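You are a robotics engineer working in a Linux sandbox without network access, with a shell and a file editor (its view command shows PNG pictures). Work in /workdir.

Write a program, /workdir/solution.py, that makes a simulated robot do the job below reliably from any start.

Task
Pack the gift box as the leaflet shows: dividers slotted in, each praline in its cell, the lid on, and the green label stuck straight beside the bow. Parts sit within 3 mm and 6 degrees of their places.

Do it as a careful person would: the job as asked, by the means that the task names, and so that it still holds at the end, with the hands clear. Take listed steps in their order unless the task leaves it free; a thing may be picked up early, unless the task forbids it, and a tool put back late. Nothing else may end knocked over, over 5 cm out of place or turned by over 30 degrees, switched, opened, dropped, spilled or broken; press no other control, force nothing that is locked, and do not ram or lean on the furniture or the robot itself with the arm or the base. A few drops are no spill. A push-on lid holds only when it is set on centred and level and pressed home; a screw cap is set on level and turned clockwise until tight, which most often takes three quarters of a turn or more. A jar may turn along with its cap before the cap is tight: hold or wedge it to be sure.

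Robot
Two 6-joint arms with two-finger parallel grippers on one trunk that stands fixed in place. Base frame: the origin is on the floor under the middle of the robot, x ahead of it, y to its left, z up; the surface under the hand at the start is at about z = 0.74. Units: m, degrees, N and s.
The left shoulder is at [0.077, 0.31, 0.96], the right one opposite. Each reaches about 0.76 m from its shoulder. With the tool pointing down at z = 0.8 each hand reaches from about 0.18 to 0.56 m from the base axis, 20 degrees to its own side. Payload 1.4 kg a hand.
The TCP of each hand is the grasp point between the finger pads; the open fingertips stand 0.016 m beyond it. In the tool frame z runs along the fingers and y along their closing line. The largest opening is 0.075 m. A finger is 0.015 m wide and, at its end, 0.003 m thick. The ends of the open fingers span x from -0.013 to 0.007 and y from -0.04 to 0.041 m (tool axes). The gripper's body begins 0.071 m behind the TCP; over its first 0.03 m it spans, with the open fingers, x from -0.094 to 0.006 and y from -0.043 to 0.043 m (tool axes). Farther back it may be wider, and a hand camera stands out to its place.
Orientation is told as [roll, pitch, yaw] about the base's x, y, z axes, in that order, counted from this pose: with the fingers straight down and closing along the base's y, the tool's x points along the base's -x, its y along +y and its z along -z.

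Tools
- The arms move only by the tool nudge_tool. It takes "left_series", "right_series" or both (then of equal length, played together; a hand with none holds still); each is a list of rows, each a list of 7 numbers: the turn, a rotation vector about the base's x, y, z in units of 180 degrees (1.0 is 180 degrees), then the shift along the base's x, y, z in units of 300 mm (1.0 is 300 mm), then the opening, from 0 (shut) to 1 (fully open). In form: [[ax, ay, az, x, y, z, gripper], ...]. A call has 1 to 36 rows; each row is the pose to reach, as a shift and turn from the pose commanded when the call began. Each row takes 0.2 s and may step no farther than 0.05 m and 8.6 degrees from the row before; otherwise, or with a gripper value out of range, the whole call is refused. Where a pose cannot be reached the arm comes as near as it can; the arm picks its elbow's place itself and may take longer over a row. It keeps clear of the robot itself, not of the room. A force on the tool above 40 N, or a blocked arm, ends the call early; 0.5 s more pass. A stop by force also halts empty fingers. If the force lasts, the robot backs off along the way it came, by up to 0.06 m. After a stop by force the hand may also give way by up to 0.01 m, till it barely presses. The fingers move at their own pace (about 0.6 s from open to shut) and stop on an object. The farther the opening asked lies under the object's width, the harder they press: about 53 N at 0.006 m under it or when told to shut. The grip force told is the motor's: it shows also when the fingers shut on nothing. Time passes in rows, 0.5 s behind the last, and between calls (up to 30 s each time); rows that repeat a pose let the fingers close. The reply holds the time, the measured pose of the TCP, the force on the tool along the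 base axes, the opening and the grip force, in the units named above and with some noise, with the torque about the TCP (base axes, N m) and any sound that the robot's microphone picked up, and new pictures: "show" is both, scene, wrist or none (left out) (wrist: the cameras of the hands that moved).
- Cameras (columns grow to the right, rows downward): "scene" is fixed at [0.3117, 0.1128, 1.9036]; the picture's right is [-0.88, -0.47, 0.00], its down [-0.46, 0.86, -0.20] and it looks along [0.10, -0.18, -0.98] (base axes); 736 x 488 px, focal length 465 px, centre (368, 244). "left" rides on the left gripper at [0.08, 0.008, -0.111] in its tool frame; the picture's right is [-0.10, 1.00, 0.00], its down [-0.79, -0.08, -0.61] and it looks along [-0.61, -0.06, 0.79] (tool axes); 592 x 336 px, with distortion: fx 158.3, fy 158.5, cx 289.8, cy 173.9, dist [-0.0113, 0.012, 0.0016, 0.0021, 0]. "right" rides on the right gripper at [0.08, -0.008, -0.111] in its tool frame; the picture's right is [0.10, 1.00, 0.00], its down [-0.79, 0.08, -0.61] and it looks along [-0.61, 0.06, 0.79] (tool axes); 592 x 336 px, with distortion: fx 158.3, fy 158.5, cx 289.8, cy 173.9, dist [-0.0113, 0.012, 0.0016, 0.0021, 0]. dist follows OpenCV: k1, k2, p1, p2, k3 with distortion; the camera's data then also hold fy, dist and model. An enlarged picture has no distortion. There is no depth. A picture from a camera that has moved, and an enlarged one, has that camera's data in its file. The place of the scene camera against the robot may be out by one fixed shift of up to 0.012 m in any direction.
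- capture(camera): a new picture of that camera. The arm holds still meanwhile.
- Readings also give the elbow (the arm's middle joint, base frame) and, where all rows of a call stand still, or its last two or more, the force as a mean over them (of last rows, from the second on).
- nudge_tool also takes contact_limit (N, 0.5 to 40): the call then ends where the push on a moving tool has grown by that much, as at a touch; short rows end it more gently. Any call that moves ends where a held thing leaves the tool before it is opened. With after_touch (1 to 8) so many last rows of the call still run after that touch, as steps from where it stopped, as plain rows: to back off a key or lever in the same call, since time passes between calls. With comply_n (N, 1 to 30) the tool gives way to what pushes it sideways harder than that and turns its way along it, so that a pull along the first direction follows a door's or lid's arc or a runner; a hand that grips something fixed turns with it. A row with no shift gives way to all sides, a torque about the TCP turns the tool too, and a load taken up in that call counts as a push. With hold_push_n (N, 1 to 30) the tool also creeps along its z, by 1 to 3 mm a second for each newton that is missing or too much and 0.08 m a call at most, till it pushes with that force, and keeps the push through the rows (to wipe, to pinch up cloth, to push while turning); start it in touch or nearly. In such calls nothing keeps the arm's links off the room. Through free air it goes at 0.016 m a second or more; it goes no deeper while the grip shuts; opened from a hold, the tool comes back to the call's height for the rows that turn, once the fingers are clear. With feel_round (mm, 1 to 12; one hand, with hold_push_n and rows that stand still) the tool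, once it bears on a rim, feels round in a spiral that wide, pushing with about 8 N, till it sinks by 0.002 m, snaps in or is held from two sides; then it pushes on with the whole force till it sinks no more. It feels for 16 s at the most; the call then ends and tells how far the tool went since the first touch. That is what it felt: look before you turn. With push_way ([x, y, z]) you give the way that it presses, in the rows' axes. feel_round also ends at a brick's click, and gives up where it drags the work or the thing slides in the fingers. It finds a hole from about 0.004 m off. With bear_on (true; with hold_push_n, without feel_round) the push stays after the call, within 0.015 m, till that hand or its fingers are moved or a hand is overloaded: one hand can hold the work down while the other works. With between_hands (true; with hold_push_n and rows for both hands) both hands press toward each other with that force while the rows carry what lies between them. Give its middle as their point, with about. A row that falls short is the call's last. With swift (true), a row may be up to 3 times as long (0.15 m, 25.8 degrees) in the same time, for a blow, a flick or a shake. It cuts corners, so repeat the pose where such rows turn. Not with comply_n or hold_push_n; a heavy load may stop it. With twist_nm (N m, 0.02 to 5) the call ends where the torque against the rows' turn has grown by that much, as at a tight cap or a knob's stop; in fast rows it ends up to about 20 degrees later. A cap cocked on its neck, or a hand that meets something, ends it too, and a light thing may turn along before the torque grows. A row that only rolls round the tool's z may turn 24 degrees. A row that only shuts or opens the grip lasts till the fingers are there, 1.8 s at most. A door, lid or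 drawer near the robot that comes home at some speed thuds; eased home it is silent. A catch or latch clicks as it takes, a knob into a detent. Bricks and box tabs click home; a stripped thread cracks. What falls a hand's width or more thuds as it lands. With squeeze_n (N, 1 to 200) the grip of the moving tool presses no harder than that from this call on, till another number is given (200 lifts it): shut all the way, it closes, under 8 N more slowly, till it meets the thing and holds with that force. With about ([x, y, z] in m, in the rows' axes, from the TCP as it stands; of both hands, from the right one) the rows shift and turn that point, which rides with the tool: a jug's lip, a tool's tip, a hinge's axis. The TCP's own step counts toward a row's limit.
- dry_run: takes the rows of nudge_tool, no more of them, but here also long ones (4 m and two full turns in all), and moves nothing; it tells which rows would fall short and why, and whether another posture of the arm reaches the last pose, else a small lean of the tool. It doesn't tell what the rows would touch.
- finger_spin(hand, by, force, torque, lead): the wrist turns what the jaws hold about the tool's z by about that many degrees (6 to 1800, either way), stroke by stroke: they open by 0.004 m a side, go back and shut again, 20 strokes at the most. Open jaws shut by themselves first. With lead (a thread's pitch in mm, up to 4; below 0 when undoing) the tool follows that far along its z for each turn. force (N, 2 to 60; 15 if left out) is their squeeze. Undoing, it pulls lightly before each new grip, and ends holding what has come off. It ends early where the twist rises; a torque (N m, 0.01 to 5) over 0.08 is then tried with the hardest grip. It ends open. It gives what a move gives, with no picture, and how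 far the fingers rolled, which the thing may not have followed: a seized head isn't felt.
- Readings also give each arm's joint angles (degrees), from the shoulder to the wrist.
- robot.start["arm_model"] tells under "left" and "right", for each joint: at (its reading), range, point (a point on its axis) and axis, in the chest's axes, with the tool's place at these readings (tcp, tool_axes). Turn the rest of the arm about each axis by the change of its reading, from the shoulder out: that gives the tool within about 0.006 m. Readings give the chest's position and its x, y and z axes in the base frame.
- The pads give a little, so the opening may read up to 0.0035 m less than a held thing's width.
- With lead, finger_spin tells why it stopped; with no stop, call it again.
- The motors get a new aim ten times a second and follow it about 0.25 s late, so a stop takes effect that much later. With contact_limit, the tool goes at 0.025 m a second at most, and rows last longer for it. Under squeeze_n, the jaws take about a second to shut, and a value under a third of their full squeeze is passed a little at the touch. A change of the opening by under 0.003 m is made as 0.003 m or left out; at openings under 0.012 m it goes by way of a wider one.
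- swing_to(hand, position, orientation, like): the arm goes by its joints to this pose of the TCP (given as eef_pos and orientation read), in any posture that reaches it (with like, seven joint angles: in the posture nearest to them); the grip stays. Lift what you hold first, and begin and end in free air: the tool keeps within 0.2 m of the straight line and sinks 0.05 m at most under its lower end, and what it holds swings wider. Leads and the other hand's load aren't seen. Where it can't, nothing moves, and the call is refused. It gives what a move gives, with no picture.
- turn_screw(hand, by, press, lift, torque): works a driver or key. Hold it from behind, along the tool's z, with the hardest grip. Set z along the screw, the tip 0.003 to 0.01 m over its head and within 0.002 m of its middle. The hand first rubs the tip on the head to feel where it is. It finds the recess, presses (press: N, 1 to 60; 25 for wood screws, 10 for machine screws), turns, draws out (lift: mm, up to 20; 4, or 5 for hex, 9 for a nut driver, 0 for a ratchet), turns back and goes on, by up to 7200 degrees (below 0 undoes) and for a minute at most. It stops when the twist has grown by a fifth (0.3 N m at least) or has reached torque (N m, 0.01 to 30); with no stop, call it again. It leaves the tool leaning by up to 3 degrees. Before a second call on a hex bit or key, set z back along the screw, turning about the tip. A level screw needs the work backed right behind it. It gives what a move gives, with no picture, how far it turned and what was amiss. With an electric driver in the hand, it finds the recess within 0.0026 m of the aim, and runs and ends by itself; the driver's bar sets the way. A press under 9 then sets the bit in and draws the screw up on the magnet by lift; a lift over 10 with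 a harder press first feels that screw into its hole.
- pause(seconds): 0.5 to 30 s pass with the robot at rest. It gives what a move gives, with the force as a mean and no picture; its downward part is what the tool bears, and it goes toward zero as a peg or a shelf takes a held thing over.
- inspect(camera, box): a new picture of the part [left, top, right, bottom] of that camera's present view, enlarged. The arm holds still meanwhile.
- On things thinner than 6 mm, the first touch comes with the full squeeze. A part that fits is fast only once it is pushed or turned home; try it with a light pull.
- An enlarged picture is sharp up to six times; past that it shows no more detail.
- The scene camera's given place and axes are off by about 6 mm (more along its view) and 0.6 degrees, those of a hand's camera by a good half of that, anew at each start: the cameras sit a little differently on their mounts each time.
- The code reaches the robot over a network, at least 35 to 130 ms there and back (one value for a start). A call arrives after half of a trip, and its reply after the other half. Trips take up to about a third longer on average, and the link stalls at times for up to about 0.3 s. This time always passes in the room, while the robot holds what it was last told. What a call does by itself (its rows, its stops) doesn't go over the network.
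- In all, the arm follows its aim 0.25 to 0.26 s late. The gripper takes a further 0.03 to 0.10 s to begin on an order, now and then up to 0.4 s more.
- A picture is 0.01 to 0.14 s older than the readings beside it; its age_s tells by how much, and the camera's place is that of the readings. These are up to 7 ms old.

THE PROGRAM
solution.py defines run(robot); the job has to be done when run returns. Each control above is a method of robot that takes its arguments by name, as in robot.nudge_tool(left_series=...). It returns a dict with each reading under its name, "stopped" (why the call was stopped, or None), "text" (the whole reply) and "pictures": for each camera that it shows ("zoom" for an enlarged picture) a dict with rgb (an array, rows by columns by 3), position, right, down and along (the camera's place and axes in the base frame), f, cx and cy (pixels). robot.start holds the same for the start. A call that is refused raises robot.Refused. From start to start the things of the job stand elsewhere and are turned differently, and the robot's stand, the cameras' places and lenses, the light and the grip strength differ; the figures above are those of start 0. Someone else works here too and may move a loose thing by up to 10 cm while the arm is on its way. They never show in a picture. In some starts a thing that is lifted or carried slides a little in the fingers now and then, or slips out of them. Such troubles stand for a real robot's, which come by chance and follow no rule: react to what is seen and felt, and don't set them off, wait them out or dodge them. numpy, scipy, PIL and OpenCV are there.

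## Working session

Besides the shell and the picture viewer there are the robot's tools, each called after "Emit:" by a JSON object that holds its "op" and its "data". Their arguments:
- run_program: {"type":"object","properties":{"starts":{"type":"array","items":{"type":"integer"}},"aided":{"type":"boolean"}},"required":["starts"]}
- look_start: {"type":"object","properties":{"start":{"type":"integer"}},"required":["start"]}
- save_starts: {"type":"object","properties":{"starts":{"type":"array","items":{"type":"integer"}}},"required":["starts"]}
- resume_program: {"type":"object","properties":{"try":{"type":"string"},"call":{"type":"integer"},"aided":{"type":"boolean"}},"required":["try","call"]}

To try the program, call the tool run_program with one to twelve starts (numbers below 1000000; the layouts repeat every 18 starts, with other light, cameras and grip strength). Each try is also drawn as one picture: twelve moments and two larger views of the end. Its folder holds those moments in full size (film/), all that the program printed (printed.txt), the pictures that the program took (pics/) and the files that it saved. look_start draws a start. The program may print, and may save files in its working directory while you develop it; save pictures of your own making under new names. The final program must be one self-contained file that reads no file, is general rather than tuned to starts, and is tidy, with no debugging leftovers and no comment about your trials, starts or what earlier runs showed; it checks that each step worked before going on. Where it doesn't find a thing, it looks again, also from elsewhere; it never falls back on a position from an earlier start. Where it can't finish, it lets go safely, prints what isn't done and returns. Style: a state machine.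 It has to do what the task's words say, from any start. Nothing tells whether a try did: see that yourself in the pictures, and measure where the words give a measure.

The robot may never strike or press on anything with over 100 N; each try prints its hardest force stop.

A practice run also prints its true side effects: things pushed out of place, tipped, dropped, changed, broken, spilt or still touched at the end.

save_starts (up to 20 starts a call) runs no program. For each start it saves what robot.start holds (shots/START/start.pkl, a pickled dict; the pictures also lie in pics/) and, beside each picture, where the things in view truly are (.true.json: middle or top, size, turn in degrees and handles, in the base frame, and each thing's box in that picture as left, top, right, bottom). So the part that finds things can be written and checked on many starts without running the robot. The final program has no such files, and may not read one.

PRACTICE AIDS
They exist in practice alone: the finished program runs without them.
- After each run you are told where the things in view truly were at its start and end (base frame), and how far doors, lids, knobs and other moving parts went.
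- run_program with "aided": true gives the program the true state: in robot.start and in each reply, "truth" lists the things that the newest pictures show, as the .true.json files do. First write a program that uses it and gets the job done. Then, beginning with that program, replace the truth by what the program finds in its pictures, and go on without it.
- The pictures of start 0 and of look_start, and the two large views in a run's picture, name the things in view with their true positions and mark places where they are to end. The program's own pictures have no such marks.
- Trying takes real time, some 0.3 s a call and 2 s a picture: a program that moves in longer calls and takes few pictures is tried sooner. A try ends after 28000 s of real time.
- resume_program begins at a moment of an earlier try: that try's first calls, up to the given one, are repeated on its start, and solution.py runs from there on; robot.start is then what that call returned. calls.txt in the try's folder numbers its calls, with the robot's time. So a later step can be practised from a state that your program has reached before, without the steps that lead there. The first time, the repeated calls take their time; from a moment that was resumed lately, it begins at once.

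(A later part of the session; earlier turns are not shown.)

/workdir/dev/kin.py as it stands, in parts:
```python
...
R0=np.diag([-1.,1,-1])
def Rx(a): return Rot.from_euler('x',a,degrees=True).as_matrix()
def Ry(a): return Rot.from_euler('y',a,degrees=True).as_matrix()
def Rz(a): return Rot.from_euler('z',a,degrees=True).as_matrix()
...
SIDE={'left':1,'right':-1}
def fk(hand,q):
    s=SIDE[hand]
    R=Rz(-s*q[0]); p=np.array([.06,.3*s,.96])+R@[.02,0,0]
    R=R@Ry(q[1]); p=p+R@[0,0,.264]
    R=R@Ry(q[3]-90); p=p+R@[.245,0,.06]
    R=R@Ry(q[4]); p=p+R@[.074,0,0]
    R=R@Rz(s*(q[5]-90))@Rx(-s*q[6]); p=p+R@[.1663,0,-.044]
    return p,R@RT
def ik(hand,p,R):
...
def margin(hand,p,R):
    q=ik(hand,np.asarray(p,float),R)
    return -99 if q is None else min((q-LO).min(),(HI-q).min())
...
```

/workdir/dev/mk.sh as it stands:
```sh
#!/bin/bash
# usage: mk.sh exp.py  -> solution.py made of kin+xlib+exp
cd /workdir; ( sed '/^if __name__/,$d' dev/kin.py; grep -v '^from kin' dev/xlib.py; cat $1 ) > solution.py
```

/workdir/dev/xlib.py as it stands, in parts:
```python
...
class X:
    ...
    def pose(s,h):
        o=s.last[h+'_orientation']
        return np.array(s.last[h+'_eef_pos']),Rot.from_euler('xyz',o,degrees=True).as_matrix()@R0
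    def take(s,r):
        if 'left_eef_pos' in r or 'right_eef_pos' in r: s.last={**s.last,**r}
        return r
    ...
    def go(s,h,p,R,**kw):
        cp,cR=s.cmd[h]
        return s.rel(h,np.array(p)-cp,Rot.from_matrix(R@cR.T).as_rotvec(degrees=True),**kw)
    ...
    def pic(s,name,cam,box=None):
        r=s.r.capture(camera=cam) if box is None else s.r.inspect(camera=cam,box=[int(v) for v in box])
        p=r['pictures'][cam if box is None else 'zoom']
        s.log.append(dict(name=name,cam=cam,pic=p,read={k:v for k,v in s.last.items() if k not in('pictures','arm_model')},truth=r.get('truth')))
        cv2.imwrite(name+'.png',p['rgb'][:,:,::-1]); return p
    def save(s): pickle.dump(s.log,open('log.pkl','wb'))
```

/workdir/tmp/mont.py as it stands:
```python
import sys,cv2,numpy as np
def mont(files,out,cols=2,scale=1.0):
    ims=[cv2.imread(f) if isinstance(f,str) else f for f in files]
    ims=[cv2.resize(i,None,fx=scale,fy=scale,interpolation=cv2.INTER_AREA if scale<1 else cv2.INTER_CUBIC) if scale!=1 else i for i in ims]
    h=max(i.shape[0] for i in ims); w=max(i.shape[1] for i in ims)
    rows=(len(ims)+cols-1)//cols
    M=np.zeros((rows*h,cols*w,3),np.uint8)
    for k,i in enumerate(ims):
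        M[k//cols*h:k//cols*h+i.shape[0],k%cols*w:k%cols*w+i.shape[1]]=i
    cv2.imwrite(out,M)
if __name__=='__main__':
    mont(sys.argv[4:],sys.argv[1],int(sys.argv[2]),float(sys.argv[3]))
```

```bash
cd /workdir; cut -c1-400 runs/004*/printed.txt
```

```text
time_s: 0.9
left_eef_pos: [0.257, 0.4705, 0.9799]
left_orientation: [0.2, 0.4, 0.6]
left_ft_force: [0.0, 0.3, -0.5]
left_torque: [0.0, 0.04, -0.02]
left_opening: 0.0749
left_finger_force: 0.0
left_joint angles: [-35.1, 5.3, 0.0, 99.2, 75.8, 90.4, -34.6]
left_elbow: [0.0959, 0.3248, 1.2231]
right_eef_pos: [0.3103, -0.1187, 0.9726]
right_orientation: [-0.4, 0.1, 1.0]
right_ft_force: [0.8, 0.1, 1.2]
right_torque: [0.0, -0.01, -0.01]
right_opening: 0.0749
right_finger_force: 0.0
right_joint angles: [31.8, 16.5, 0.0, 87.3, 76.5, 90.2, 30.8]
right_elbow: [0.1408, -0.2501, 1.2131]
right joints allow a turn about the tool's z of: [90.0, -160.0]
chest position: [-0.0001, 0.0001, 0.9602]
chest axes: [[1.0, 0.0, 0.0], [0.0, 1.0, 0.0], [0.0, 0.0, 1.0]]
dict_keys(['stopped', 'text', 'time_s', 'left_eef_pos', 'left_orientation', 'left_ft_force', 'left_torque', 'left_opening', 'left_finger_force', 'left_joint angles', 'left_elbow', 'right_eef_pos', 'right_orientation', 'right_ft_force', 'right_torque', 'right_opening', 'right_finger_force', 'right_joint angles', 'right_elbow', "right joints allow a turn about the tool's z of", 'chest position', 'ch
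taken
dict_keys(['stopped', 'text', 'taken', 'truth', 'pictures'])
{'stopped': None, 'text': 'right hand would fall short: row 1 (row 1: joint 4 at its end (1 is at the shoulder); short by 0.34 m and 0.0 degrees; no clear posture reaches the last pose from here)', 'right hand would fall short': 'row 1 (row 1: joint 4 at its end (1 is at the shoulder); short by 0.34 m and 0.0 degrees; no clear posture reaches the last pose from here)', 'truth': [{'name': 'praline 
reach right [ 0.33  -0.112  0.85 ] err [-0.9  0.6  1.8] [-0.1  0.3 -0.2]
reach right [ 0.33  -0.112  0.8  ] err [3.6 2.2 6. ] [ 0.4 -0.4 -0.2]
t 5.464018821716309
0 1 [-2.9 -2.3 -6.3] [-0.3  0.4  0.1] [32.0, 32.9, 0.0, 106.8, 40.8, 90.1, 21.8] [0.4, 0.3, 0.7]
0 1 [-3.1 -2.4 -6.3] [-0.4  0.3  0.1] [32.0, 32.9, 0.0, 106.8, 40.8, 90.1, 21.8] [-0.7, 0.0, 0.0]
0 1 [-2.9 -2.7 -6.3] [-0.4  0.3  0.1] [31.9, 32.9, 0.0, 106.8, 40.8, 90.1, 21.8] [-0.2, -0.4, -0.4]
0 1 [-3.  -2.8 -6.3] [-0.4  0.4  0.1] [31.9, 32.9, 0.0, 106.8, 40.9, 90.1, 21.8] [-0.5, 0.2, 0.3]
0 1 [-2.7 -3.  -6.2] [-0.4  0.4  0.1] [31.9, 32.9, 0.0, 106.8, 40.9, 90.1, 21.8] [-0.7, -0.8, 0.3]
0 -1 [-2.6 -3.  -6.2] [-0.4  0.3  0.1] [31.8, 32.9, 0.0, 106.8, 40.8, 90.1, 21.8] [-1.2, -0.1, 0.4]
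0 -1 [-2.5 -2.9 -6.1] [-0.3  0.4  0.1] [31.8, 32.9, 0.0, 106.8, 40.8, 90.1, 21.8] [0.5, -0.7, 0.7]
0 -1 [-2.6 -2.6 -6.1] [-0.3  0.4  0.1] [31.9, 32.9, 0.0, 106.8, 40.8, 90.1, 21.8] [-0.5, 0.5, 1.2]
0 -1 [-2.9 -2.5 -6. ] [-0.3  0.4  0.1] [31.9, 32.9, 0.0, 106.8, 40.8, 90.1, 21.8] [-0.4, 0.6, 0.3]
0 -1 [-3.7 -2.4 -6.4] [-0.4  0.4  0.2] [32.0, 32.9, 0.0, 106.9, 40.8, 90.1, 21.8] [0.9, 0.9, 0.1]
0 -1 [-5.3 -3.1 -7.2] [-0.4  0.6  0.2] [32.1, 32.8, 0.0, 107.2, 40.7, 90.1, 21.9] [1.8, 1.3, -0.2]
0 -1 [-6.1 -3.5 -7.8] [-0.5  0.7  0.2] [32.1, 32.8, 0.0, 107.4, 40.6, 90.1, 21.9] [2.5, 0.4, 0.2]
0 -1 [-7.2 -3.5 -8.3] [-0.6  0.8  0.3] [32.2, 32.8, 0.0, 107.6, 40.6, 90.1, 21.9] [1.6, 1.3, -0.7]
0 1 [-7.2 -3.9 -8.4] [-0.6  0.8  0.2] [32.1, 32.8, 0.0, 107.6, 40.6, 90.0, 21.8] [0.5, -0.6, -2.5]
0 1 [-7.1 -4.3 -8.4] [-0.6  0.8  0.2] [32.0, 32.8, 0.0, 107.6, 40.6, 90.0, 21.8] [0.8, 0.7, 0.6]
0 1 [-7.  -4.6 -8.4] [-0.6  0.8  0.1] [32.0, 32.8, 0.0, 107.6, 40.6, 90.0, 21.8] [-0.6, -0.5, 0.4]
1 1 [-7.2 -4.4 -8.3] [-0.6  0.9  0.2] [32.0, 32.8, 0.0, 107.6, 40.6, 90.0, 21.8] [-0.2, -0.6, -1.5]
1 1 [-7.5 -4.  -8.3] [-0.6  0.9  0.3] [32.1, 32.8, 0.0, 107.6, 40.6, 90.0, 21.8] [-0.9, -1.0, 0.1]
1 1 [-7.5 -3.7 -8.3] [-0.6  0.9  0.3] [32.1, 32.8, 0.0, 107.6, 40.6, 90.0, 21.9] [-0.5, -0.4, 0.2]
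1 1 [-7.6 -3.4 -8.3] [-0.6  0.9  0.3] [32.2, 32.9, 0.0, 107.5, 40.6, 90.0, 21.9] [-0.2, -0.2, 0.1]
1 1 [-6.4 -2.7 -7.8] [-0.4  0.7  0.3] [32.2, 32.9, 0.0, 107.3, 40.7, 90.0, 21.9] [-1.9, -1.5, 0.6]
1 -1 [-6.  -2.4 -7.7] [-0.4  0.6  0.3] [32.2, 32.9, 0.0, 107.3, 40.6, 90.0, 21.9] [-1.0, -1.5, -0.4]
1 -1 [-5.8 -2.6 -7.5] [-0.4  0.6  0.3] [32.2, 32.9, 0.0, 107.3, 40.6, 90.0, 21.9] [-1.0, -0.6, -0.5]
1 -1 [-5.5 -2.9 -7.5] [-0.4  0.6  0.2] [32.1, 32.8, 0.0, 107.3, 40.6, 90.0, 21.8] [-0.2, -0.1, -0.6]
1 -1 [-5.3 -3.3 -7.4] [-0.4  0.5  0.2] [32.0, 32.8, 0.0, 107.3, 40.6, 90.0, 21.8] [0.0, 0.0, 0.3]
1 -1 [-5.2 -3.6 -7.4] [-0.4  0.5  0.1] [32.0, 32.8, 0.0, 107.3, 40.6, 90.0, 21.8] [0.8, 0.1, -0.3]
1 -1 [-4.7 -3.6 -7.5] [-0.4  0.5  0.1] [31.9, 32.8, 0.0, 107.3, 40.6, 90.0, 21.8] [0.0, 0.3, 0.5]
1 -1 [-4.6 -3.9 -7.5] [-0.4  0.5  0. ] [31.8, 32.8, 0.0, 107.3, 40.6, 90.0, 21.8] [-0.6, 1.5, -0.3]
1 -1 [-4.5 -3.9 -7.5] [-0.4  0.5  0. ] [31.8, 32.8, 0.0, 107.3, 40.6, 90.0, 21.8] [0.2, 0.7, -0.2]
1 1 [-4.6 -3.9 -7.5] [-0.4  0.5  0. ] [31.8, 32.8, 0.0, 107.3, 40.6, 90.0, 21.8] [1.3, 1.2, -0.3]
1 1 [-4.8 -3.8 -7.5] [-0.4  0.5  0.1] [31.9, 32.8, 0.0, 107.3, 40.6, 90.0, 21.8] [0.7, 0.8, -0.5]
1 1 [-5.1 -3.4 -7.5] [-0.4  0.6  0.1] [31.9, 32.8, 0.0, 107.3, 40.6, 90.0, 21.8] [0.4, 0.5, 0.1]
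2 1 [-5.4 -3.6 -7.3] [-0.4  0.6  0.1] [32.0, 32.8, 0.0, 107.3, 40.7, 90.0, 21.8] [0.1, -0.6, -0.3]
2 1 [-5.5 -3.6 -7.1] [-0.4  0.6  0.1] [32.0, 32.8, 0.0, 107.3, 40.7, 90.0, 21.8] [0.1, -0.1, -0.8]
2 1 [-5.5 -3.6 -7.1] [-0.4  0.6  0.1] [32.0, 32.8, 0.0, 107.3, 40.7, 90.0, 21.8] [-0.8, -0.7, -0.3]
2 1 [-5.7 -3.7 -6.9] [-0.4  0.7  0.2] [32.0, 32.8, 0.0, 107.3, 40.8, 90.0, 21.8] [0.4, 0.4, -0.6]
2 1 [-5.7 -3.7 -6.8] [-0.4  0.7  0.2] [32.0, 32.8, 0.0, 107.3, 40.8, 90.0, 21.8] [0.4, 0.5, -1.4]
2 -1 [-5.6 -3.6 -6.8] [-0.4  0.7  0.2] [32.0, 32.8, 0.0, 107.2, 40.8, 90.0, 21.8] [-0.2, -0.3, -0.3]
2 -1 [-5.5 -3.6 -6.8] [-0.4  0.6  0.2] [32.0, 32.8, 0.0, 107.2, 40.8, 90.0, 21.8] [-1.0, -0.1, -0.2]
2 -1 [-5.4 -3.5 -6.9] [-0.4  0.6  0.2] [32.0, 32.8, 0.0, 107.2, 40.8, 90.0, 21.8] [0.3, -0.5, -0.6]
2 -1 [-5.3 -3.2 -6.9] [-0.4  0.6  0.2] [32.0, 32.8, 0.0, 107.2, 40.7, 90.0, 21.8] [0.6, 0.2, -0.5]
2 -1 [-4.9 -3.6 -7. ] [-0.3  0.6  0.1] [31.9, 32.8, 0.0, 107.3, 40.7, 90.0, 21.8] [0.7, 0.6, -0.7]
2 -1 [-4.9 -3.6 -7. ] [-0.3  0.6  0.1] [31.9, 32.8, 0.0, 107.3, 40.7, 90.0, 21.8] [0.6, 0.3, -0.6]
2 -1 [-5.  -3.1 -7.1] [-0.3  0.6  0.2] [32.0, 32.8, 0.0, 107.3, 40.6, 90.0, 21.8] [-0.3, 0.6, 0.2]
2 -1 [-4.7 -3.2 -7.2] [-0.3  0.6  0.1] [31.9, 32.8, 0.0, 107.3, 40.6, 90.0, 21.8] [0.4, 0.2, 0.2]
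2 1 [-4.8 -3.2 -7.2] [-0.3  0.6  0.1] [31.9, 32.8, 0.0, 107.3, 40.6, 90.0, 21.8] [0.4, 0.5, -0.6]
2 1 [-4.7 -3.3 -7.1] [-0.3  0.6  0.1] [31.9, 32.8, 0.0, 107.3, 40.6, 90.0, 21.8] [0.3, 0.1, -0.3]
2 1 [-5.  -3.2 -7. ] [-0.3  0.6  0.1] [31.9, 32.8, 0.0, 107.3, 40.7, 90.0, 21.8] [-0.4, 0.2, -0.6]
t 20.76479697227478
reach right [ 0.33  -0.112  0.81 ] err [-0.7 -1.  -0.3] [-0.1  0.1  0.9]
reach right [ 0.33  -0.112  0.81 ] err [-1.  -0.4 -0.7] [0.  0.4 0.9]
reach right [ 0.33  -0.112  0.81 ] err [-0.7  0.8 -0.4] [-0.1 -0.1 -1.2]
reach right [ 0.33  -0.112  0.81 ] err [-0.4 -0.7 -0.2] [-0.1  0.2 -1.4]
reach right [ 0.35 -0.    0.9 ] err [-0.7 -0.8 -1.4] [0.2 0.1 1.4]
reach left [0.33 0.3  0.92] err [-2.2  0.4  0.1] [0.3 0.4 0.3]
reach left [0.33 0.13 0.9 ] err [-2.5  3.7 -0.9] [0.9 1.  0.5]
reach right [ 0.35 -0.    0.9 ] err [0.7 1.1 0.2] [ 0.5  0.  -0.3]
t 39.52861738204956
```

```bash
cd /workdir/runs/004_start15; python3 ../../tmp/mont.py ../../tmp/a.png 2 1.2 a0.png a1.png b1.png b2.png c1.png d1.png e1.png f1.png g1.png g2.png; python3 -c "
import pickle
for l in pickle.load(open('log.pkl','rb')): print(l['name'],l['pic']['rgb'].shape,l['pic']['f'],l['pic']['cx'],l['pic']['cy'],l['pic'].get('fy'))"
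```

```text
a0 (336, 592, 3) 158.3 289.8 173.9 158.5
a1 (335, 592, 3) 314.6 297.2 167.5 None
b0 (336, 592, 3) 158.3 289.8 173.9 158.5
b1 (335, 592, 3) 314.6 297.2 167.5 None
b2 (335, 592, 3) 470.8 296.6 167.5 None
c1 (335, 592, 3) 314.6 297.2 167.5 None
d0 (336, 592, 3) 158.3 289.8 173.9 158.5
d1 (335, 592, 3) 314.6 297.2 167.5 None
e0 (336, 592, 3) 158.3 289.8 173.9 158.5
e1 (335, 592, 3) 314.6 297.2 167.5 None
f0 (336, 592, 3) 158.3 289.8 173.9 158.5
f1 (335, 592, 3) 314.6 297.2 167.5 None
g1 (335, 592, 3) 314.6 297.2 167.5 None
g2 (335, 592, 3) 470.8 296.6 167.5 None
```

View /workdir/tmp/a.png

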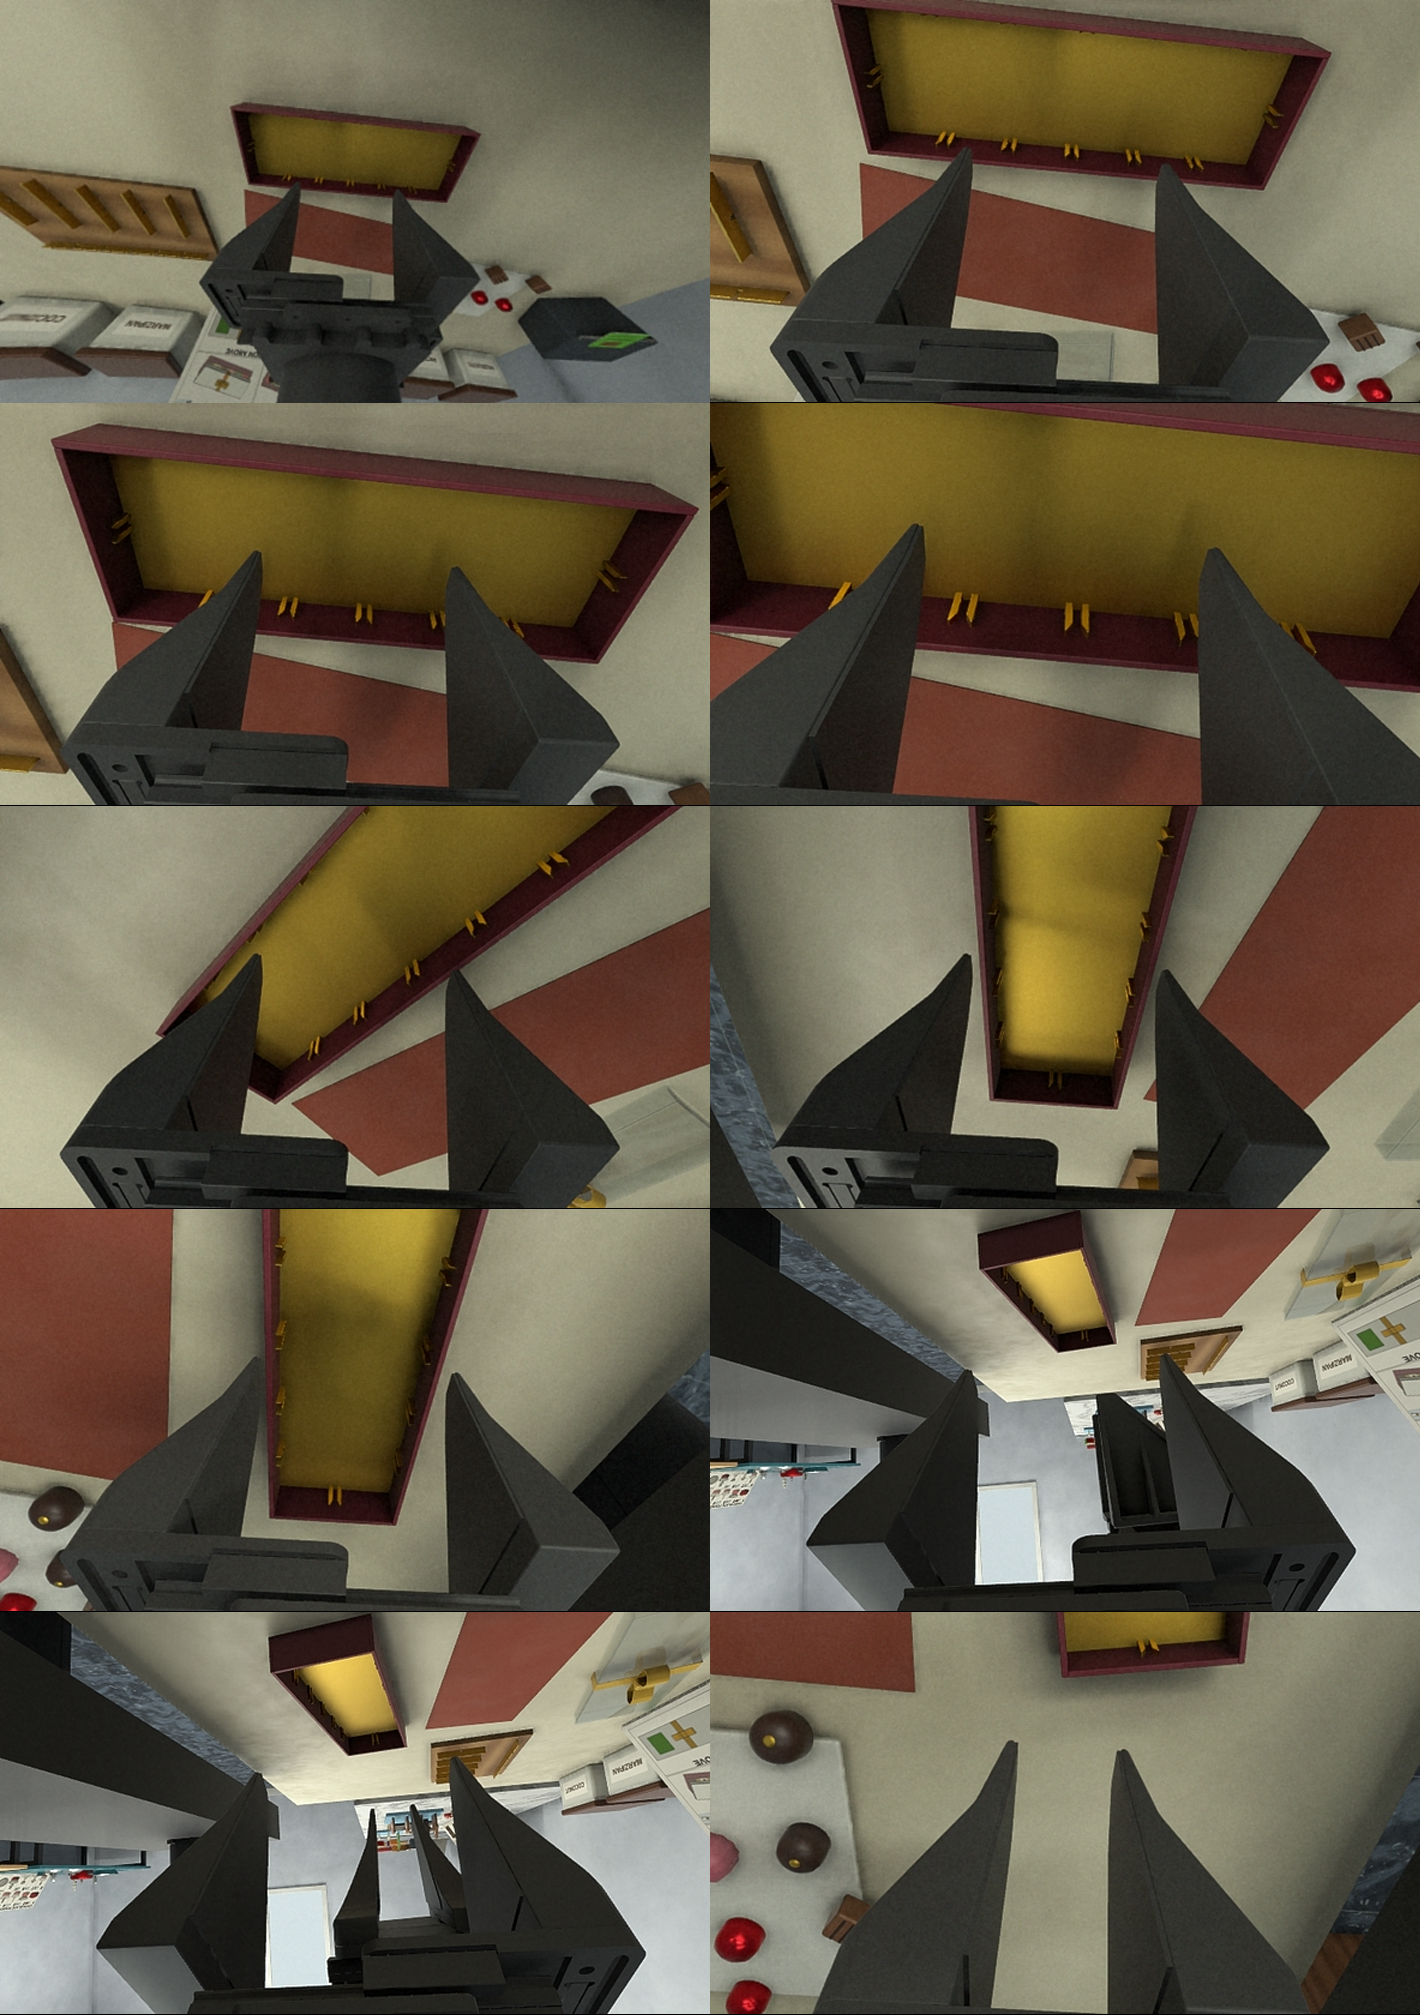

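```bash
cd /workdir; cat > dev/vis0.py <<'E'
import numpy as np, cv2
from scipy.spatial.transform import Rotation as Rot
from scipy.optimize import least_squares
class View:
    def __init__(s,p):
        s.rgb=p['rgb'].astype(np.float32); s.f=p['f']; s.c=np.array([p['cx']-.5,p['cy']-.5])
        u,_,vt=np.linalg.svd(np.array([p['right'],p['down'],p['along']],float).T); s.R=u@vt; s.p=np.array(p['position'],float)
    def proj(s,P,R=None,p=None):
        R=s.R if R is None else R; p=s.p if p is None else p
        c=(np.asarray(P)-p)@R
        return c[...,:2]/c[...,2:]*s.f+s.c
    def ray(s,uv,R=None):
        R=s.R if R is None else R
        uv=np.asarray(uv,float); d=np.concatenate([(uv-s.c)/s.f,np.ones(uv.shape[:-1]+(1,))],-1)
        return d@R.T
    def onz(s,uv,z,R=None,p=None):
        p=s.p if p is None else p; d=s.ray(uv,R); return p+d*((z-p[2])/d[...,2:])
    def sample(s,uv,img=None):
        img=s.rgb if img is None else img
        uv=uv.astype(np.float32)
        return cv2.remap(img,uv[...,0],uv[...,1],cv2.INTER_LINEAR,borderMode=cv2.BORDER_REPLICATE)
def grid(img,box,k,step=10):
    x0,y0,x1,y1=box; c=cv2.resize(img[y0:y1,x0:x1],None,fx=k,fy=k,interpolation=cv2.INTER_CUBIC)
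    for x in range((x0//step+1)*step,x1,step):
        cv2.line(c,(int((x-x0+.5)*k),0),(int((x-x0+.5)*k),6),(255,255,0),1); 
        if x%(step*2)==0: cv2.putText(c,str(x),(int((x-x0+.5)*k)-10,18),0,.35,(255,255,0))
    for y in range((y0//step+1)*step,y1,step):
        cv2.line(c,(0,int((y-y0+.5)*k)),(6,int((y-y0+.5)*k)),(255,255,0),1)
        if y%(step*2)==0: cv2.putText(c,str(y),(8,int((y-y0+.5)*k)+4),0,.35,(255,255,0))
    return c
E
cat > dev/t1.py <<'E'
import pickle,sys; sys.path.insert(0,'/workdir/dev')
from vis0 import *; from kin import *
np.set_printoptions(precision=2,suppress=True,linewidth=200)
L=[l for l in pickle.load(open('/workdir/runs/004_start15/log.pkl','rb')) if l['name'] in('a1','b1','c1','d1','e1','f1','g1')]
def chroma(c):
    return c/(c.sum(-1,keepdims=True)+1e-3)
def maroon(c):
    ch=chroma(c); return (ch[...,0]-ch[...,1]>.16)&(ch[...,2]>ch[...,1]-.02)
def edges(d):
    L,W,H,t,fl=d; E=[]
    for (a,b,z,kind) in [(L/2,W/2,H,'ot'),(L/2,W/2,0,'ob'),(L/2-t,W/2-t,H,'it'),(L/2-t,W/2-t,fl,'ib')]:
        C=np.array([[a,b,z],[-a,b,z],[-a,-b,z],[a,-b,z]])
        for i in range(4): E.append((C[i],C[(i+1)%4],kind,np.array([[0,1,0],[-1,0,0],[0,-1,0],[1,0,0]][i],float)))
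    return E
def pts(d,cam):
    P=[];D=[];idx=[]
    for k,(a,b,kind,n) in enumerate(edges(d)):
        facing=(cam-a)@n>0
        if (kind=='ot' and facing) or (kind=='ob' and not facing) or (kind=='it' and not facing) or (kind=='ib' and facing): continue
        m=int(np.linalg.norm(b-a)/.002)
        for t in np.linspace(.03,.97,m): P.append(a+(b-a)*t);D.append((b-a)/np.linalg.norm(b-a));idx.append((k,t))
    return np.array(P),np.array(D),idx
def find(v,uv,n,rad):
    s=np.arange(-rad-3,rad+3.01,.5); pr=v.sample(uv[:,None]+n[:,None]*s[None,:,None])
    m=maroon(pr); out=np.full(len(uv),np.nan)
    for i in range(len(uv)):
        best=None
        for j in range(6,len(s)-6):
            a,b=pr[i,j-6],pr[i,j+6]
            if m[i,j-6]==m[i,j+6]: continue
            o=b if m[i,j-6] else a
            if o.sum()<200 : continue
            w=(pr[i,j-6:j+7]-a)@(b-a)/((b-a)@(b-a))
            if w[6]<=.5<w[7]:
                x=s[j]+.5*(.5-w[6])/(w[7]-w[6]); sc=np.linalg.norm(pr[i,j+2]-pr[i,j-1])
                if best is None or sc>best[0]: best=(sc,x)
        if best: out[i]=best[1]
    return out
d=np.array([.239,.082,.030,.002,.002]); Rb=Rz(100); pb=np.array([.331,-.112,.74])
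obs=[];poses=[]
for l in L:
    v=View(l['pic']); R=Rb.T@v.R; p=Rb.T@(v.p-pb)
    for rad in [22,12,6,3,2]:
        P,D,idx=pts(d,p); uv=v.proj(P,R,p); t=v.proj(P+D*1e-3,R,p)-uv; t/=np.linalg.norm(t,axis=1,keepdims=True); n=t[:,::-1]*[1,-1]
        ok=(uv>5).all(1)&(uv[:,0]<586)&(uv[:,1]<329)
        o=find(v,uv,n,rad); ok&=np.isfinite(o); q=uv+n*o[:,None]
        f=lambda x:((v.proj(P[ok],Rot.from_rotvec(x[3:]).as_matrix()@R,p+x[:3])-q[ok])*n[ok]).sum(1)
        r=least_squares(f,np.zeros(6),loss='cauchy',f_scale=max(.3,rad/5),x_scale=[.001]*3+[.01]*3)
        R=Rot.from_rotvec(r.x[3:]).as_matrix()@R; p=p+r.x[:3]
    obs.append((v,[idx[i] for i in np.where(ok)[0]],q[ok],n[ok])); poses.append((R,p))
    im=l['pic']['rgb'][:,:,::-1].copy()
    for a in q[ok]: im[int(round(a[1])),int(round(a[0]))]=(0,255,0)
    cv2.imwrite(f'/workdir/tmp/fit_{l["name"]}.png',im)
def res(x):
    dd=np.r_[.239,x[:4]]; E=edges(dd); out=[]
    for k,((v,idx,q,n),(R,p)) in enumerate(zip(obs,poses)):
        y=x[4+6*k:10+6*k]; P=np.array([E[e][0]+(E[e][1]-E[e][0])*t for e,t in idx])
        out.append(((v.proj(P,Rot.from_rotvec(y[3:]).as_matrix()@R,p+y[:3])-q)*n).sum(1))
    return np.concatenate(out)
r=least_squares(res,np.r_[d[1:],np.zeros(6*len(L))],loss='cauchy',f_scale=.3,x_scale=.001)
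print('dims',r.x[:4]*1e3,'med',np.median(np.abs(r.fun)))
for k,l in enumerate(L):
    v=obs[k][0];y=r.x[4+6*k:10+6*k];R=Rb@Rot.from_rotvec(y[3:]).as_matrix()@poses[k][0];p=Rb@(poses[k][1]+y[:3])+pb
    h=l['cam']; tcp=np.array(l['read'][h+'_eef_pos']); dR=R@v.R.T
    print(l['name'],len(obs[k][1]),'dcam',(p-v.p)*1e3,'drot',Rot.from_matrix(dR).as_rotvec(degrees=True),'dtcp',(p+dR@(tcp-v.p)-tcp)*1e3,l['read'][h+'_joint angles'])
E
python3 dev/t1.py; python3 tmp/mont.py tmp/a.png 2 1.2 tmp/fit_{a1,b1,c1,d1,e1,g1}.png
```

```text
dims [82.8  27.05  3.51 -3.52] med 0.07493949383046146
a1 218 dcam [ 3.49 -2.37  1.51] drot [-1.22  1.44 -0.11] dtcp [ 0.74 -4.89 -0.88] [31.9, 27.1, 0.0, 101.7, 51.0, 90.1, 21.7]
b1 181 dcam [ 3.96 -2.62  1.85] drot [-1.37  1.64 -0.12] dtcp [ 0.78 -5.47 -0.79] [32.1, 32.9, 0.0, 106.8, 40.9, 90.1, 21.8]
c1 128 dcam [ 6.37 -5.   -5.03] drot [-0.87  1.72 -0.12] dtcp [ 2.93 -6.83 -6.25] [27.7, 26.5, 0.0, 112.7, 40.8, 89.9, 68.6]
d1 94 dcam [ 43.65  -7.1  -11.54] drot [-3.   15.62 -0.06] dtcp [ 13.58 -12.86  -9.06] [27.7, 20.8, 0.0, 121.1, 37.8, 90.3, 108.6]
e1 49 dcam [ 23.84 309.19 -20.8 ] drot [-93.42   7.74   5.67] dtcp [ 10.59 116.93  23.49] [41.5, 27.4, 0.0, 111.1, 41.3, 90.0, -59.9]
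f1 61 dcam [-1.63 -4.85 -6.83] drot [1.13 0.06 1.27] dtcp [ 1.35 -4.58 -9.49] [17.4, 2.6, 0.0, 125.7, 34.2, 46.9, -66.6]
g1 73 dcam [ 4.85 -5.94 -8.07] drot [1.04 0.22 0.49] dtcp [  5.92  -5.64 -10.49] [17.4, 2.7, 0.0, 125.8, 34.2, 46.9, -66.5]
```

View /workdir/tmp/a.png

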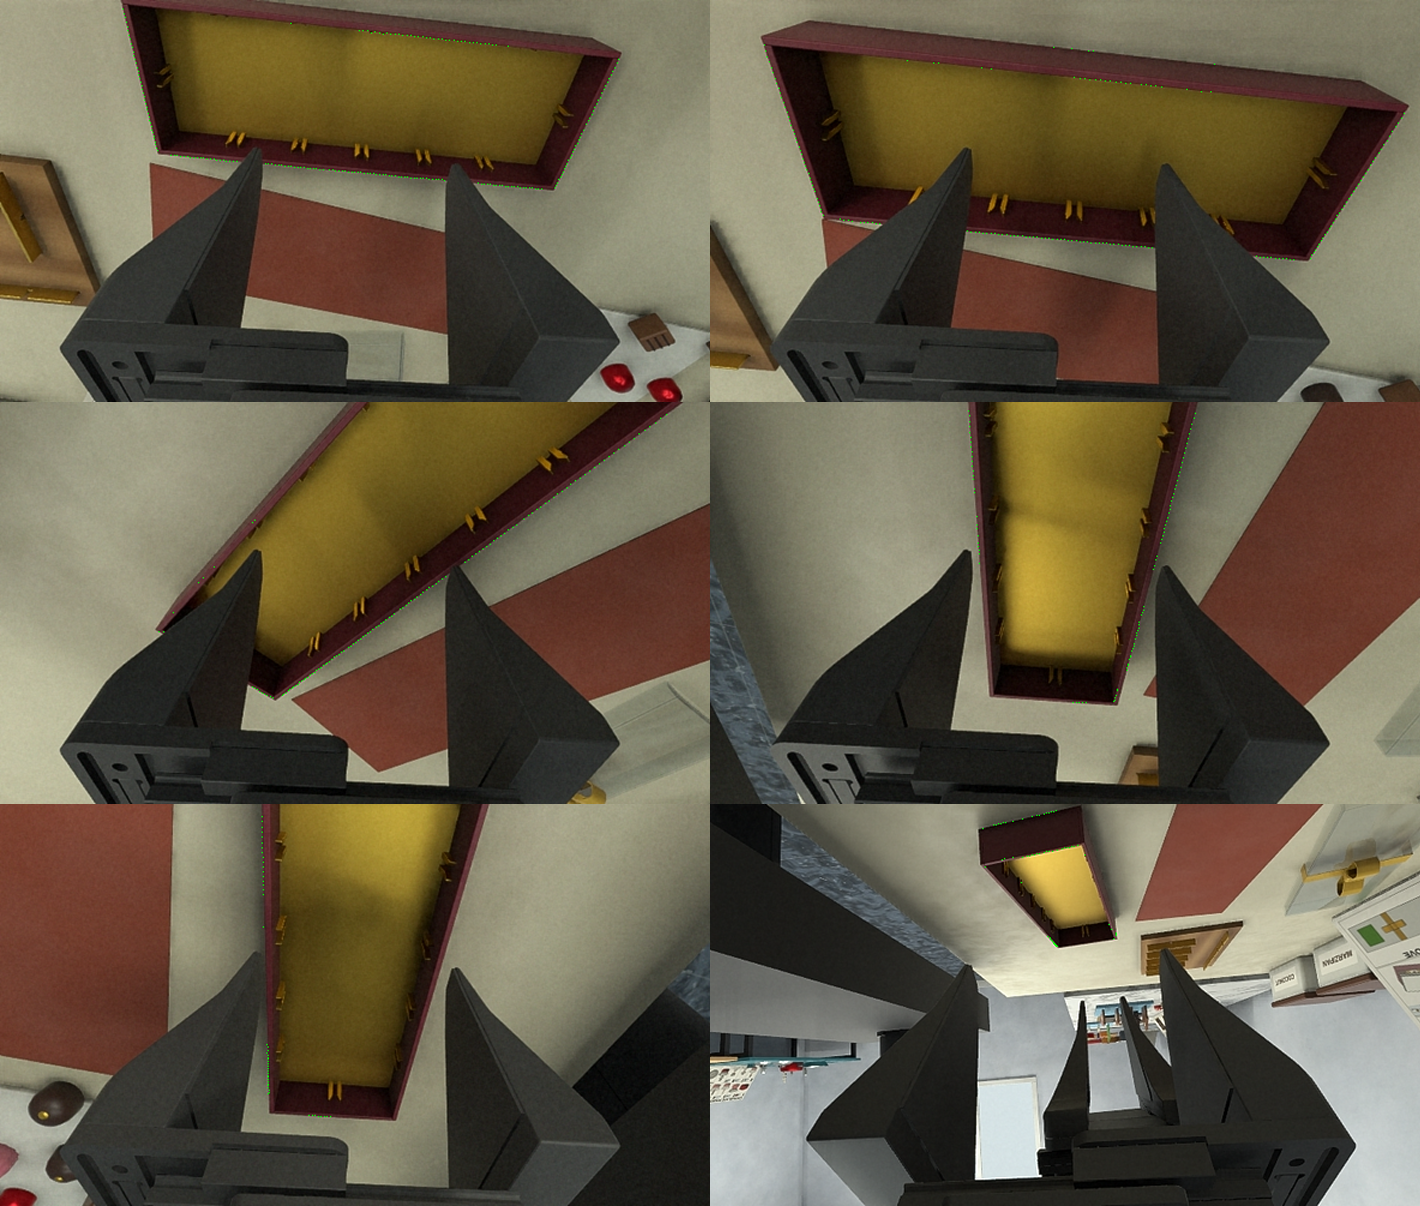

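```bash
cd /workdir; cat > dev/e2.py <<'E'
def run(robot):
    x=X(robot); rng=np.random.default_rng(0)
    box=[t for t in robot.start['truth'] if t['name']=='praline box'][0]; B=np.array([*box['centre'][:2],.75])
    fr=[]
    x.go('left',[.27,.45,.95],R0)
    for centre in ([.36,-.12,.87],[.5,-.35,.87]):
        x.go('right',centre,R0)
        q0=ik('right',np.array(centre),R0); dq=np.zeros(7)
        for k in range(45):
            sc=rng.choice([.4,1,2.5]); dq=np.clip(dq+rng.normal(size=7)*sc*np.array([.6,.6,0,.6,1,1,1]),-4,4)
            p,R=fk('right',q0+dq); x.go('right',p,R,step=.01)
            m=ik('right',*x.pose('right'))
            x.take(robot.pause(seconds=.5)) if k%3==0 else None
            fr.append((q0+dq,m,ik('right',*x.pose('right')),x.last['right_ft_force']))
    pickle.dump(fr,open('fr.pkl','wb'))
    for h in ['right','left']:
        k=0
        s=SIDE[h]
        while k<14:
            az=np.degrees(np.arctan2(B[1]-.3*s,B[0]-.06))
            tilt=rng.uniform(0,45); yaw=rng.uniform(-90,90); roll=rng.uniform(-15,15)
            R=Rz(az)@Ry(-tilt)@Rx(roll)@Rz(yaw)@R0
            along=R@np.array([-.61,0,.79]); cam=B+rng.normal(size=3)*[.03,.03,0]-along*rng.uniform(.24,.32)
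            p=cam-R@np.array([.08,0,-.111])
            if margin(h,p,R)<6 or p[2]<.83 or p[0]<.24 or cam[0]<.2: continue
            x.go(h,p,R); x.pic(f'{h}{k}',h,[142,90,438,258]); k+=1
        x.go(h,[.3,.45*s,.95],R0)
    x.pic('scene','scene')
    v=robot.start['pictures']['scene']; c=np.array([v['right'],v['down'],v['along']])@(B-v['position']); u=c[:2]/c[2]*v['f']+[v['cx'],v['cy']]
    x.pic('scenebox','scene',[u[0]-90,u[1]-60,u[0]+90,u[1]+60])
    x.save()
E
dev/mk.sh dev/e2.py
```

```text
(no output)
```

Emit:
{"op": "run_program", "data": {"starts": [15,7], "aided": true}}

```text
start 15: the program ran to its end; ended at 200 s after 183 calls; force stops 0; side effects: none; picture: runs/005_start15/film.png
truly, at the start (base frame, m): praline box middle [0.331, -0.112, 0.755], turned 100.0 degrees; long divider middle [0.587, -0.415, 0.752], turned -82.0 degrees; short divider middle [0.49, -0.328, 0.752], turned 8.0 degrees; short divider middle [0.497, -0.377, 0.752], turned 8.0 degrees; short divider middle [0.505, -0.427, 0.752], turned 8.0 degrees; short divider middle [0.512, -0.476, 0.752], turned 8.0 degrees; short divider middle [0.519, -0.526, 0.752], turned 8.0 degrees; dark dome praline middle [0.489, 0.139, 0.756], turned 20.0 degrees; dark dome praline middle [0.489, 0.065, 0.755], turned 77.0 degrees; white nut praline middle [0.676, 0.187, 0.749], turned -27.0 degrees; white nut praline middle [0.595, 0.183, 0.754], turned 159.0 degrees; square milk praline middle [0.469, 0.287, 0.755], turned 67.0 degrees; square milk praline middle [0.467, 0.196, 0.755], turned -33.0 degrees; pink fluted praline middle [0.545, 0.152, 0.756], turned -90.0 degrees; pink fluted praline middle [0.547, 0.057, 0.753], turned -83.0 degrees; green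 pistachio praline middle [0.675, 0.087, 0.75], turned 143.0 degrees
truly, at the end (base frame, m): praline box middle [0.37, -0.187, 0.755], turned 101.0 degrees; long divider middle [0.587, -0.415, 0.752], turned -82.0 degrees; short divider middle [0.49, -0.328, 0.752], turned 8.0 degrees; short divider middle [0.497, -0.377, 0.752], turned 8.0 degrees; short divider middle [0.505, -0.427, 0.752], turned 8.0 degrees; short divider middle [0.512, -0.476, 0.752], turned 8.0 degrees; short divider middle [0.519, -0.526, 0.752], turned 8.0 degrees; dark dome praline middle [0.489, 0.139, 0.756], turned 20.0 degrees; dark dome praline middle [0.489, 0.065, 0.755], turned 77.0 degrees; white nut praline middle [0.676, 0.187, 0.749], turned -27.0 degrees; white nut praline middle [0.595, 0.183, 0.754], turned 159.0 degrees; square milk praline middle [0.469, 0.287, 0.755], turned 67.0 degrees; square milk praline middle [0.467, 0.196, 0.755], turned -33.0 degrees; pink fluted praline middle [0.545, 0.152, 0.756], turned -90.0 degrees; pink fluted praline middle [0.547, 0.057, 0.753], turned -83.0 degrees; green pistachio praline middle [0.675, 0.087, 0.75], turned 143.0 degrees

start 7: the program ran to its end; ended at 214 s after 183 calls; force stops 0; side effects: none; picture: runs/005_start7/film.png
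truly, at the start (base frame, m): praline box middle [0.402, -0.07, 0.756], turned -23.0 degrees; long divider middle [0.667, -0.334, 0.752], turned -93.0 degrees; short divider middle [0.588, -0.23, 0.752], turned -3.0 degrees; short divider middle [0.586, -0.28, 0.752], turned -3.0 degrees; short divider middle [0.584, -0.33, 0.752], turned -3.0 degrees; short divider middle [0.581, -0.38, 0.752], turned -3.0 degrees; short divider middle [0.579, -0.43, 0.752], turned -3.0 degrees; dark dome praline middle [0.403, 0.257, 0.751], turned -135.0 degrees; dark dome praline middle [0.305, 0.164, 0.751], turned -17.0 degrees; white nut praline middle [0.684, 0.273, 0.749], turned -1.0 degrees; white nut praline middle [0.63, 0.253, 0.754], turned -4.0 degrees; square milk praline middle [0.416, 0.42, 0.75], turned -163.0 degrees; square milk praline middle [0.497, 0.29, 0.755], turned 1.0 degrees; pink fluted praline middle [0.555, 0.193, 0.756], turned -89.0 degrees; pink fluted praline middle [0.556, 0.136, 0.756], turned -89.0 degrees; green pistachio praline middle [0.645, 0.197, 0.753], turned -46.0 degrees
truly, at the end (base frame, m): praline box middle [0.402, -0.07, 0.756], turned -23.0 degrees; long divider middle [0.667, -0.334, 0.752], turned -93.0 degrees; short divider middle [0.588, -0.23, 0.752], turned -3.0 degrees; short divider middle [0.586, -0.28, 0.752], turned -3.0 degrees; short divider middle [0.584, -0.33, 0.752], turned -3.0 degrees; short divider middle [0.581, -0.38, 0.752], turned -3.0 degrees; short divider middle [0.579, -0.43, 0.752], turned -3.0 degrees; dark dome praline middle [0.403, 0.257, 0.751], turned -135.0 degrees; dark dome praline middle [0.305, 0.164, 0.751], turned -17.0 degrees; white nut praline middle [0.684, 0.273, 0.749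], turned -1.0 degrees; white nut praline middle [0.63, 0.253, 0.754], turned -4.0 degrees; square milk praline middle [0.416, 0.42, 0.75], turned -163.0 degrees; square milk praline middle [0.497, 0.29, 0.755], turned 1.0 degrees; pink fluted praline middle [0.555, 0.193, 0.756], turned -89.0 degrees; pink fluted praline middle [0.556, 0.136, 0.756], turned -89.0 degrees; green pistachio praline middle [0.645, 0.197, 0.753], turned -46.0 degrees
```

```bash
cd /workdir; python3 - <<'E'
import pickle,numpy as np
import cv2
np.set_printoptions(precision=2,suppress=True,linewidth=200)
L=pickle.load(open('runs/005_start15/log.pkl','rb'))
print([(l['name'],[t['centre'][:2] for t in l['truth'] if 'box' in t['name']]) for l in L][::3])
J=[0,1,3,4,5,6]
W=260;img=np.full((4*W,6*W,3),255,np.uint8)
row=0
for s in (15,7):
  fr=pickle.load(open(f'runs/005_start{s}/fr.pkl','rb'))
  for part in (0,1):
    F=fr[part*45:part*45+45]
    c=np.array([f[0] for f in F])[:,J];m=np.array([f[1] for f in F])[:,J];m2=np.array([f[2] for f in F])[:,J]
    mv=m[1:]-m2[:-1]; e=(c-m)[1:]
    for j in range(6):
        o=np.array([j*W+W//2,row*W+W//2]); cv2.line(img,(j*W,o[1]),(j*W+W,o[1]),(200,200,200));cv2.line(img,(o[0],row*W),(o[0],row*W+W),(200,200,200))
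        for y in (-1,1): cv2.line(img,(j*W,o[1]+y*70),(j*W+W,o[1]+y*70),(230,230,255))
        for a,b in zip(mv[:,j],e[:,j]): cv2.circle(img,(int(o[0]+np.clip(a,-3,3)*40),int(o[1]-b*70)),2,(0,0,0),-1)
    up=[np.median(e[mv[:,j]>.3,j]) for j in range(6)];dn=[np.median(e[mv[:,j]<-.3,j]) for j in range(6)]
    print(s,part,'band',(np.array(up)-dn)/2,'centre',(np.array(up)+dn)/2,'creep',np.abs(m2-m)[::3].mean(0))
    row+=1
cv2.imwrite('tmp/a.png',img)
E
```

```text
[('right0', [[0.344, -0.136]]), ('right3', [[0.37, -0.187]]), ('right6', [[0.37, -0.187]]), ('right9', [[0.37, -0.187]]), ('right12', [[0.37, -0.187]]), ('left1', [[0.37, -0.187]]), ('left4', [[0.37, -0.187]]), ('left7', [[0.37, -0.187]]), ('left10', [[0.37, -0.187]]), ('left13', [[0.37, -0.187]])]
15 0 band [0.3  1.26 0.72 0.67 0.89 0.93] centre [ 0.05 -0.22 -0.28  0.07 -0.09  0.09] creep [0.02 0.03 0.05 0.06 0.08 0.08]
15 1 band [0.19 1.47 0.26 0.53 0.89 0.81] centre [-0.03  0.02 -0.73  0.16 -0.01 -0.04] creep [0.01 0.07 0.1  0.09 0.04 0.06]
7 0 band [0.31 1.15 0.68 0.73 0.81 0.77] centre [ 0.05 -0.27 -0.1  -0.06  0.02  0.03] creep [0.03 0.05 0.08 0.09 0.08 0.13]
7 1 band [0.25 1.34 0.21 0.49 0.74 0.66] centre [-0.04  0.06 -0.22 -0.03 -0.   -0.06] creep [0.03 0.07 0.12 0.15 0.06 0.09]
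```

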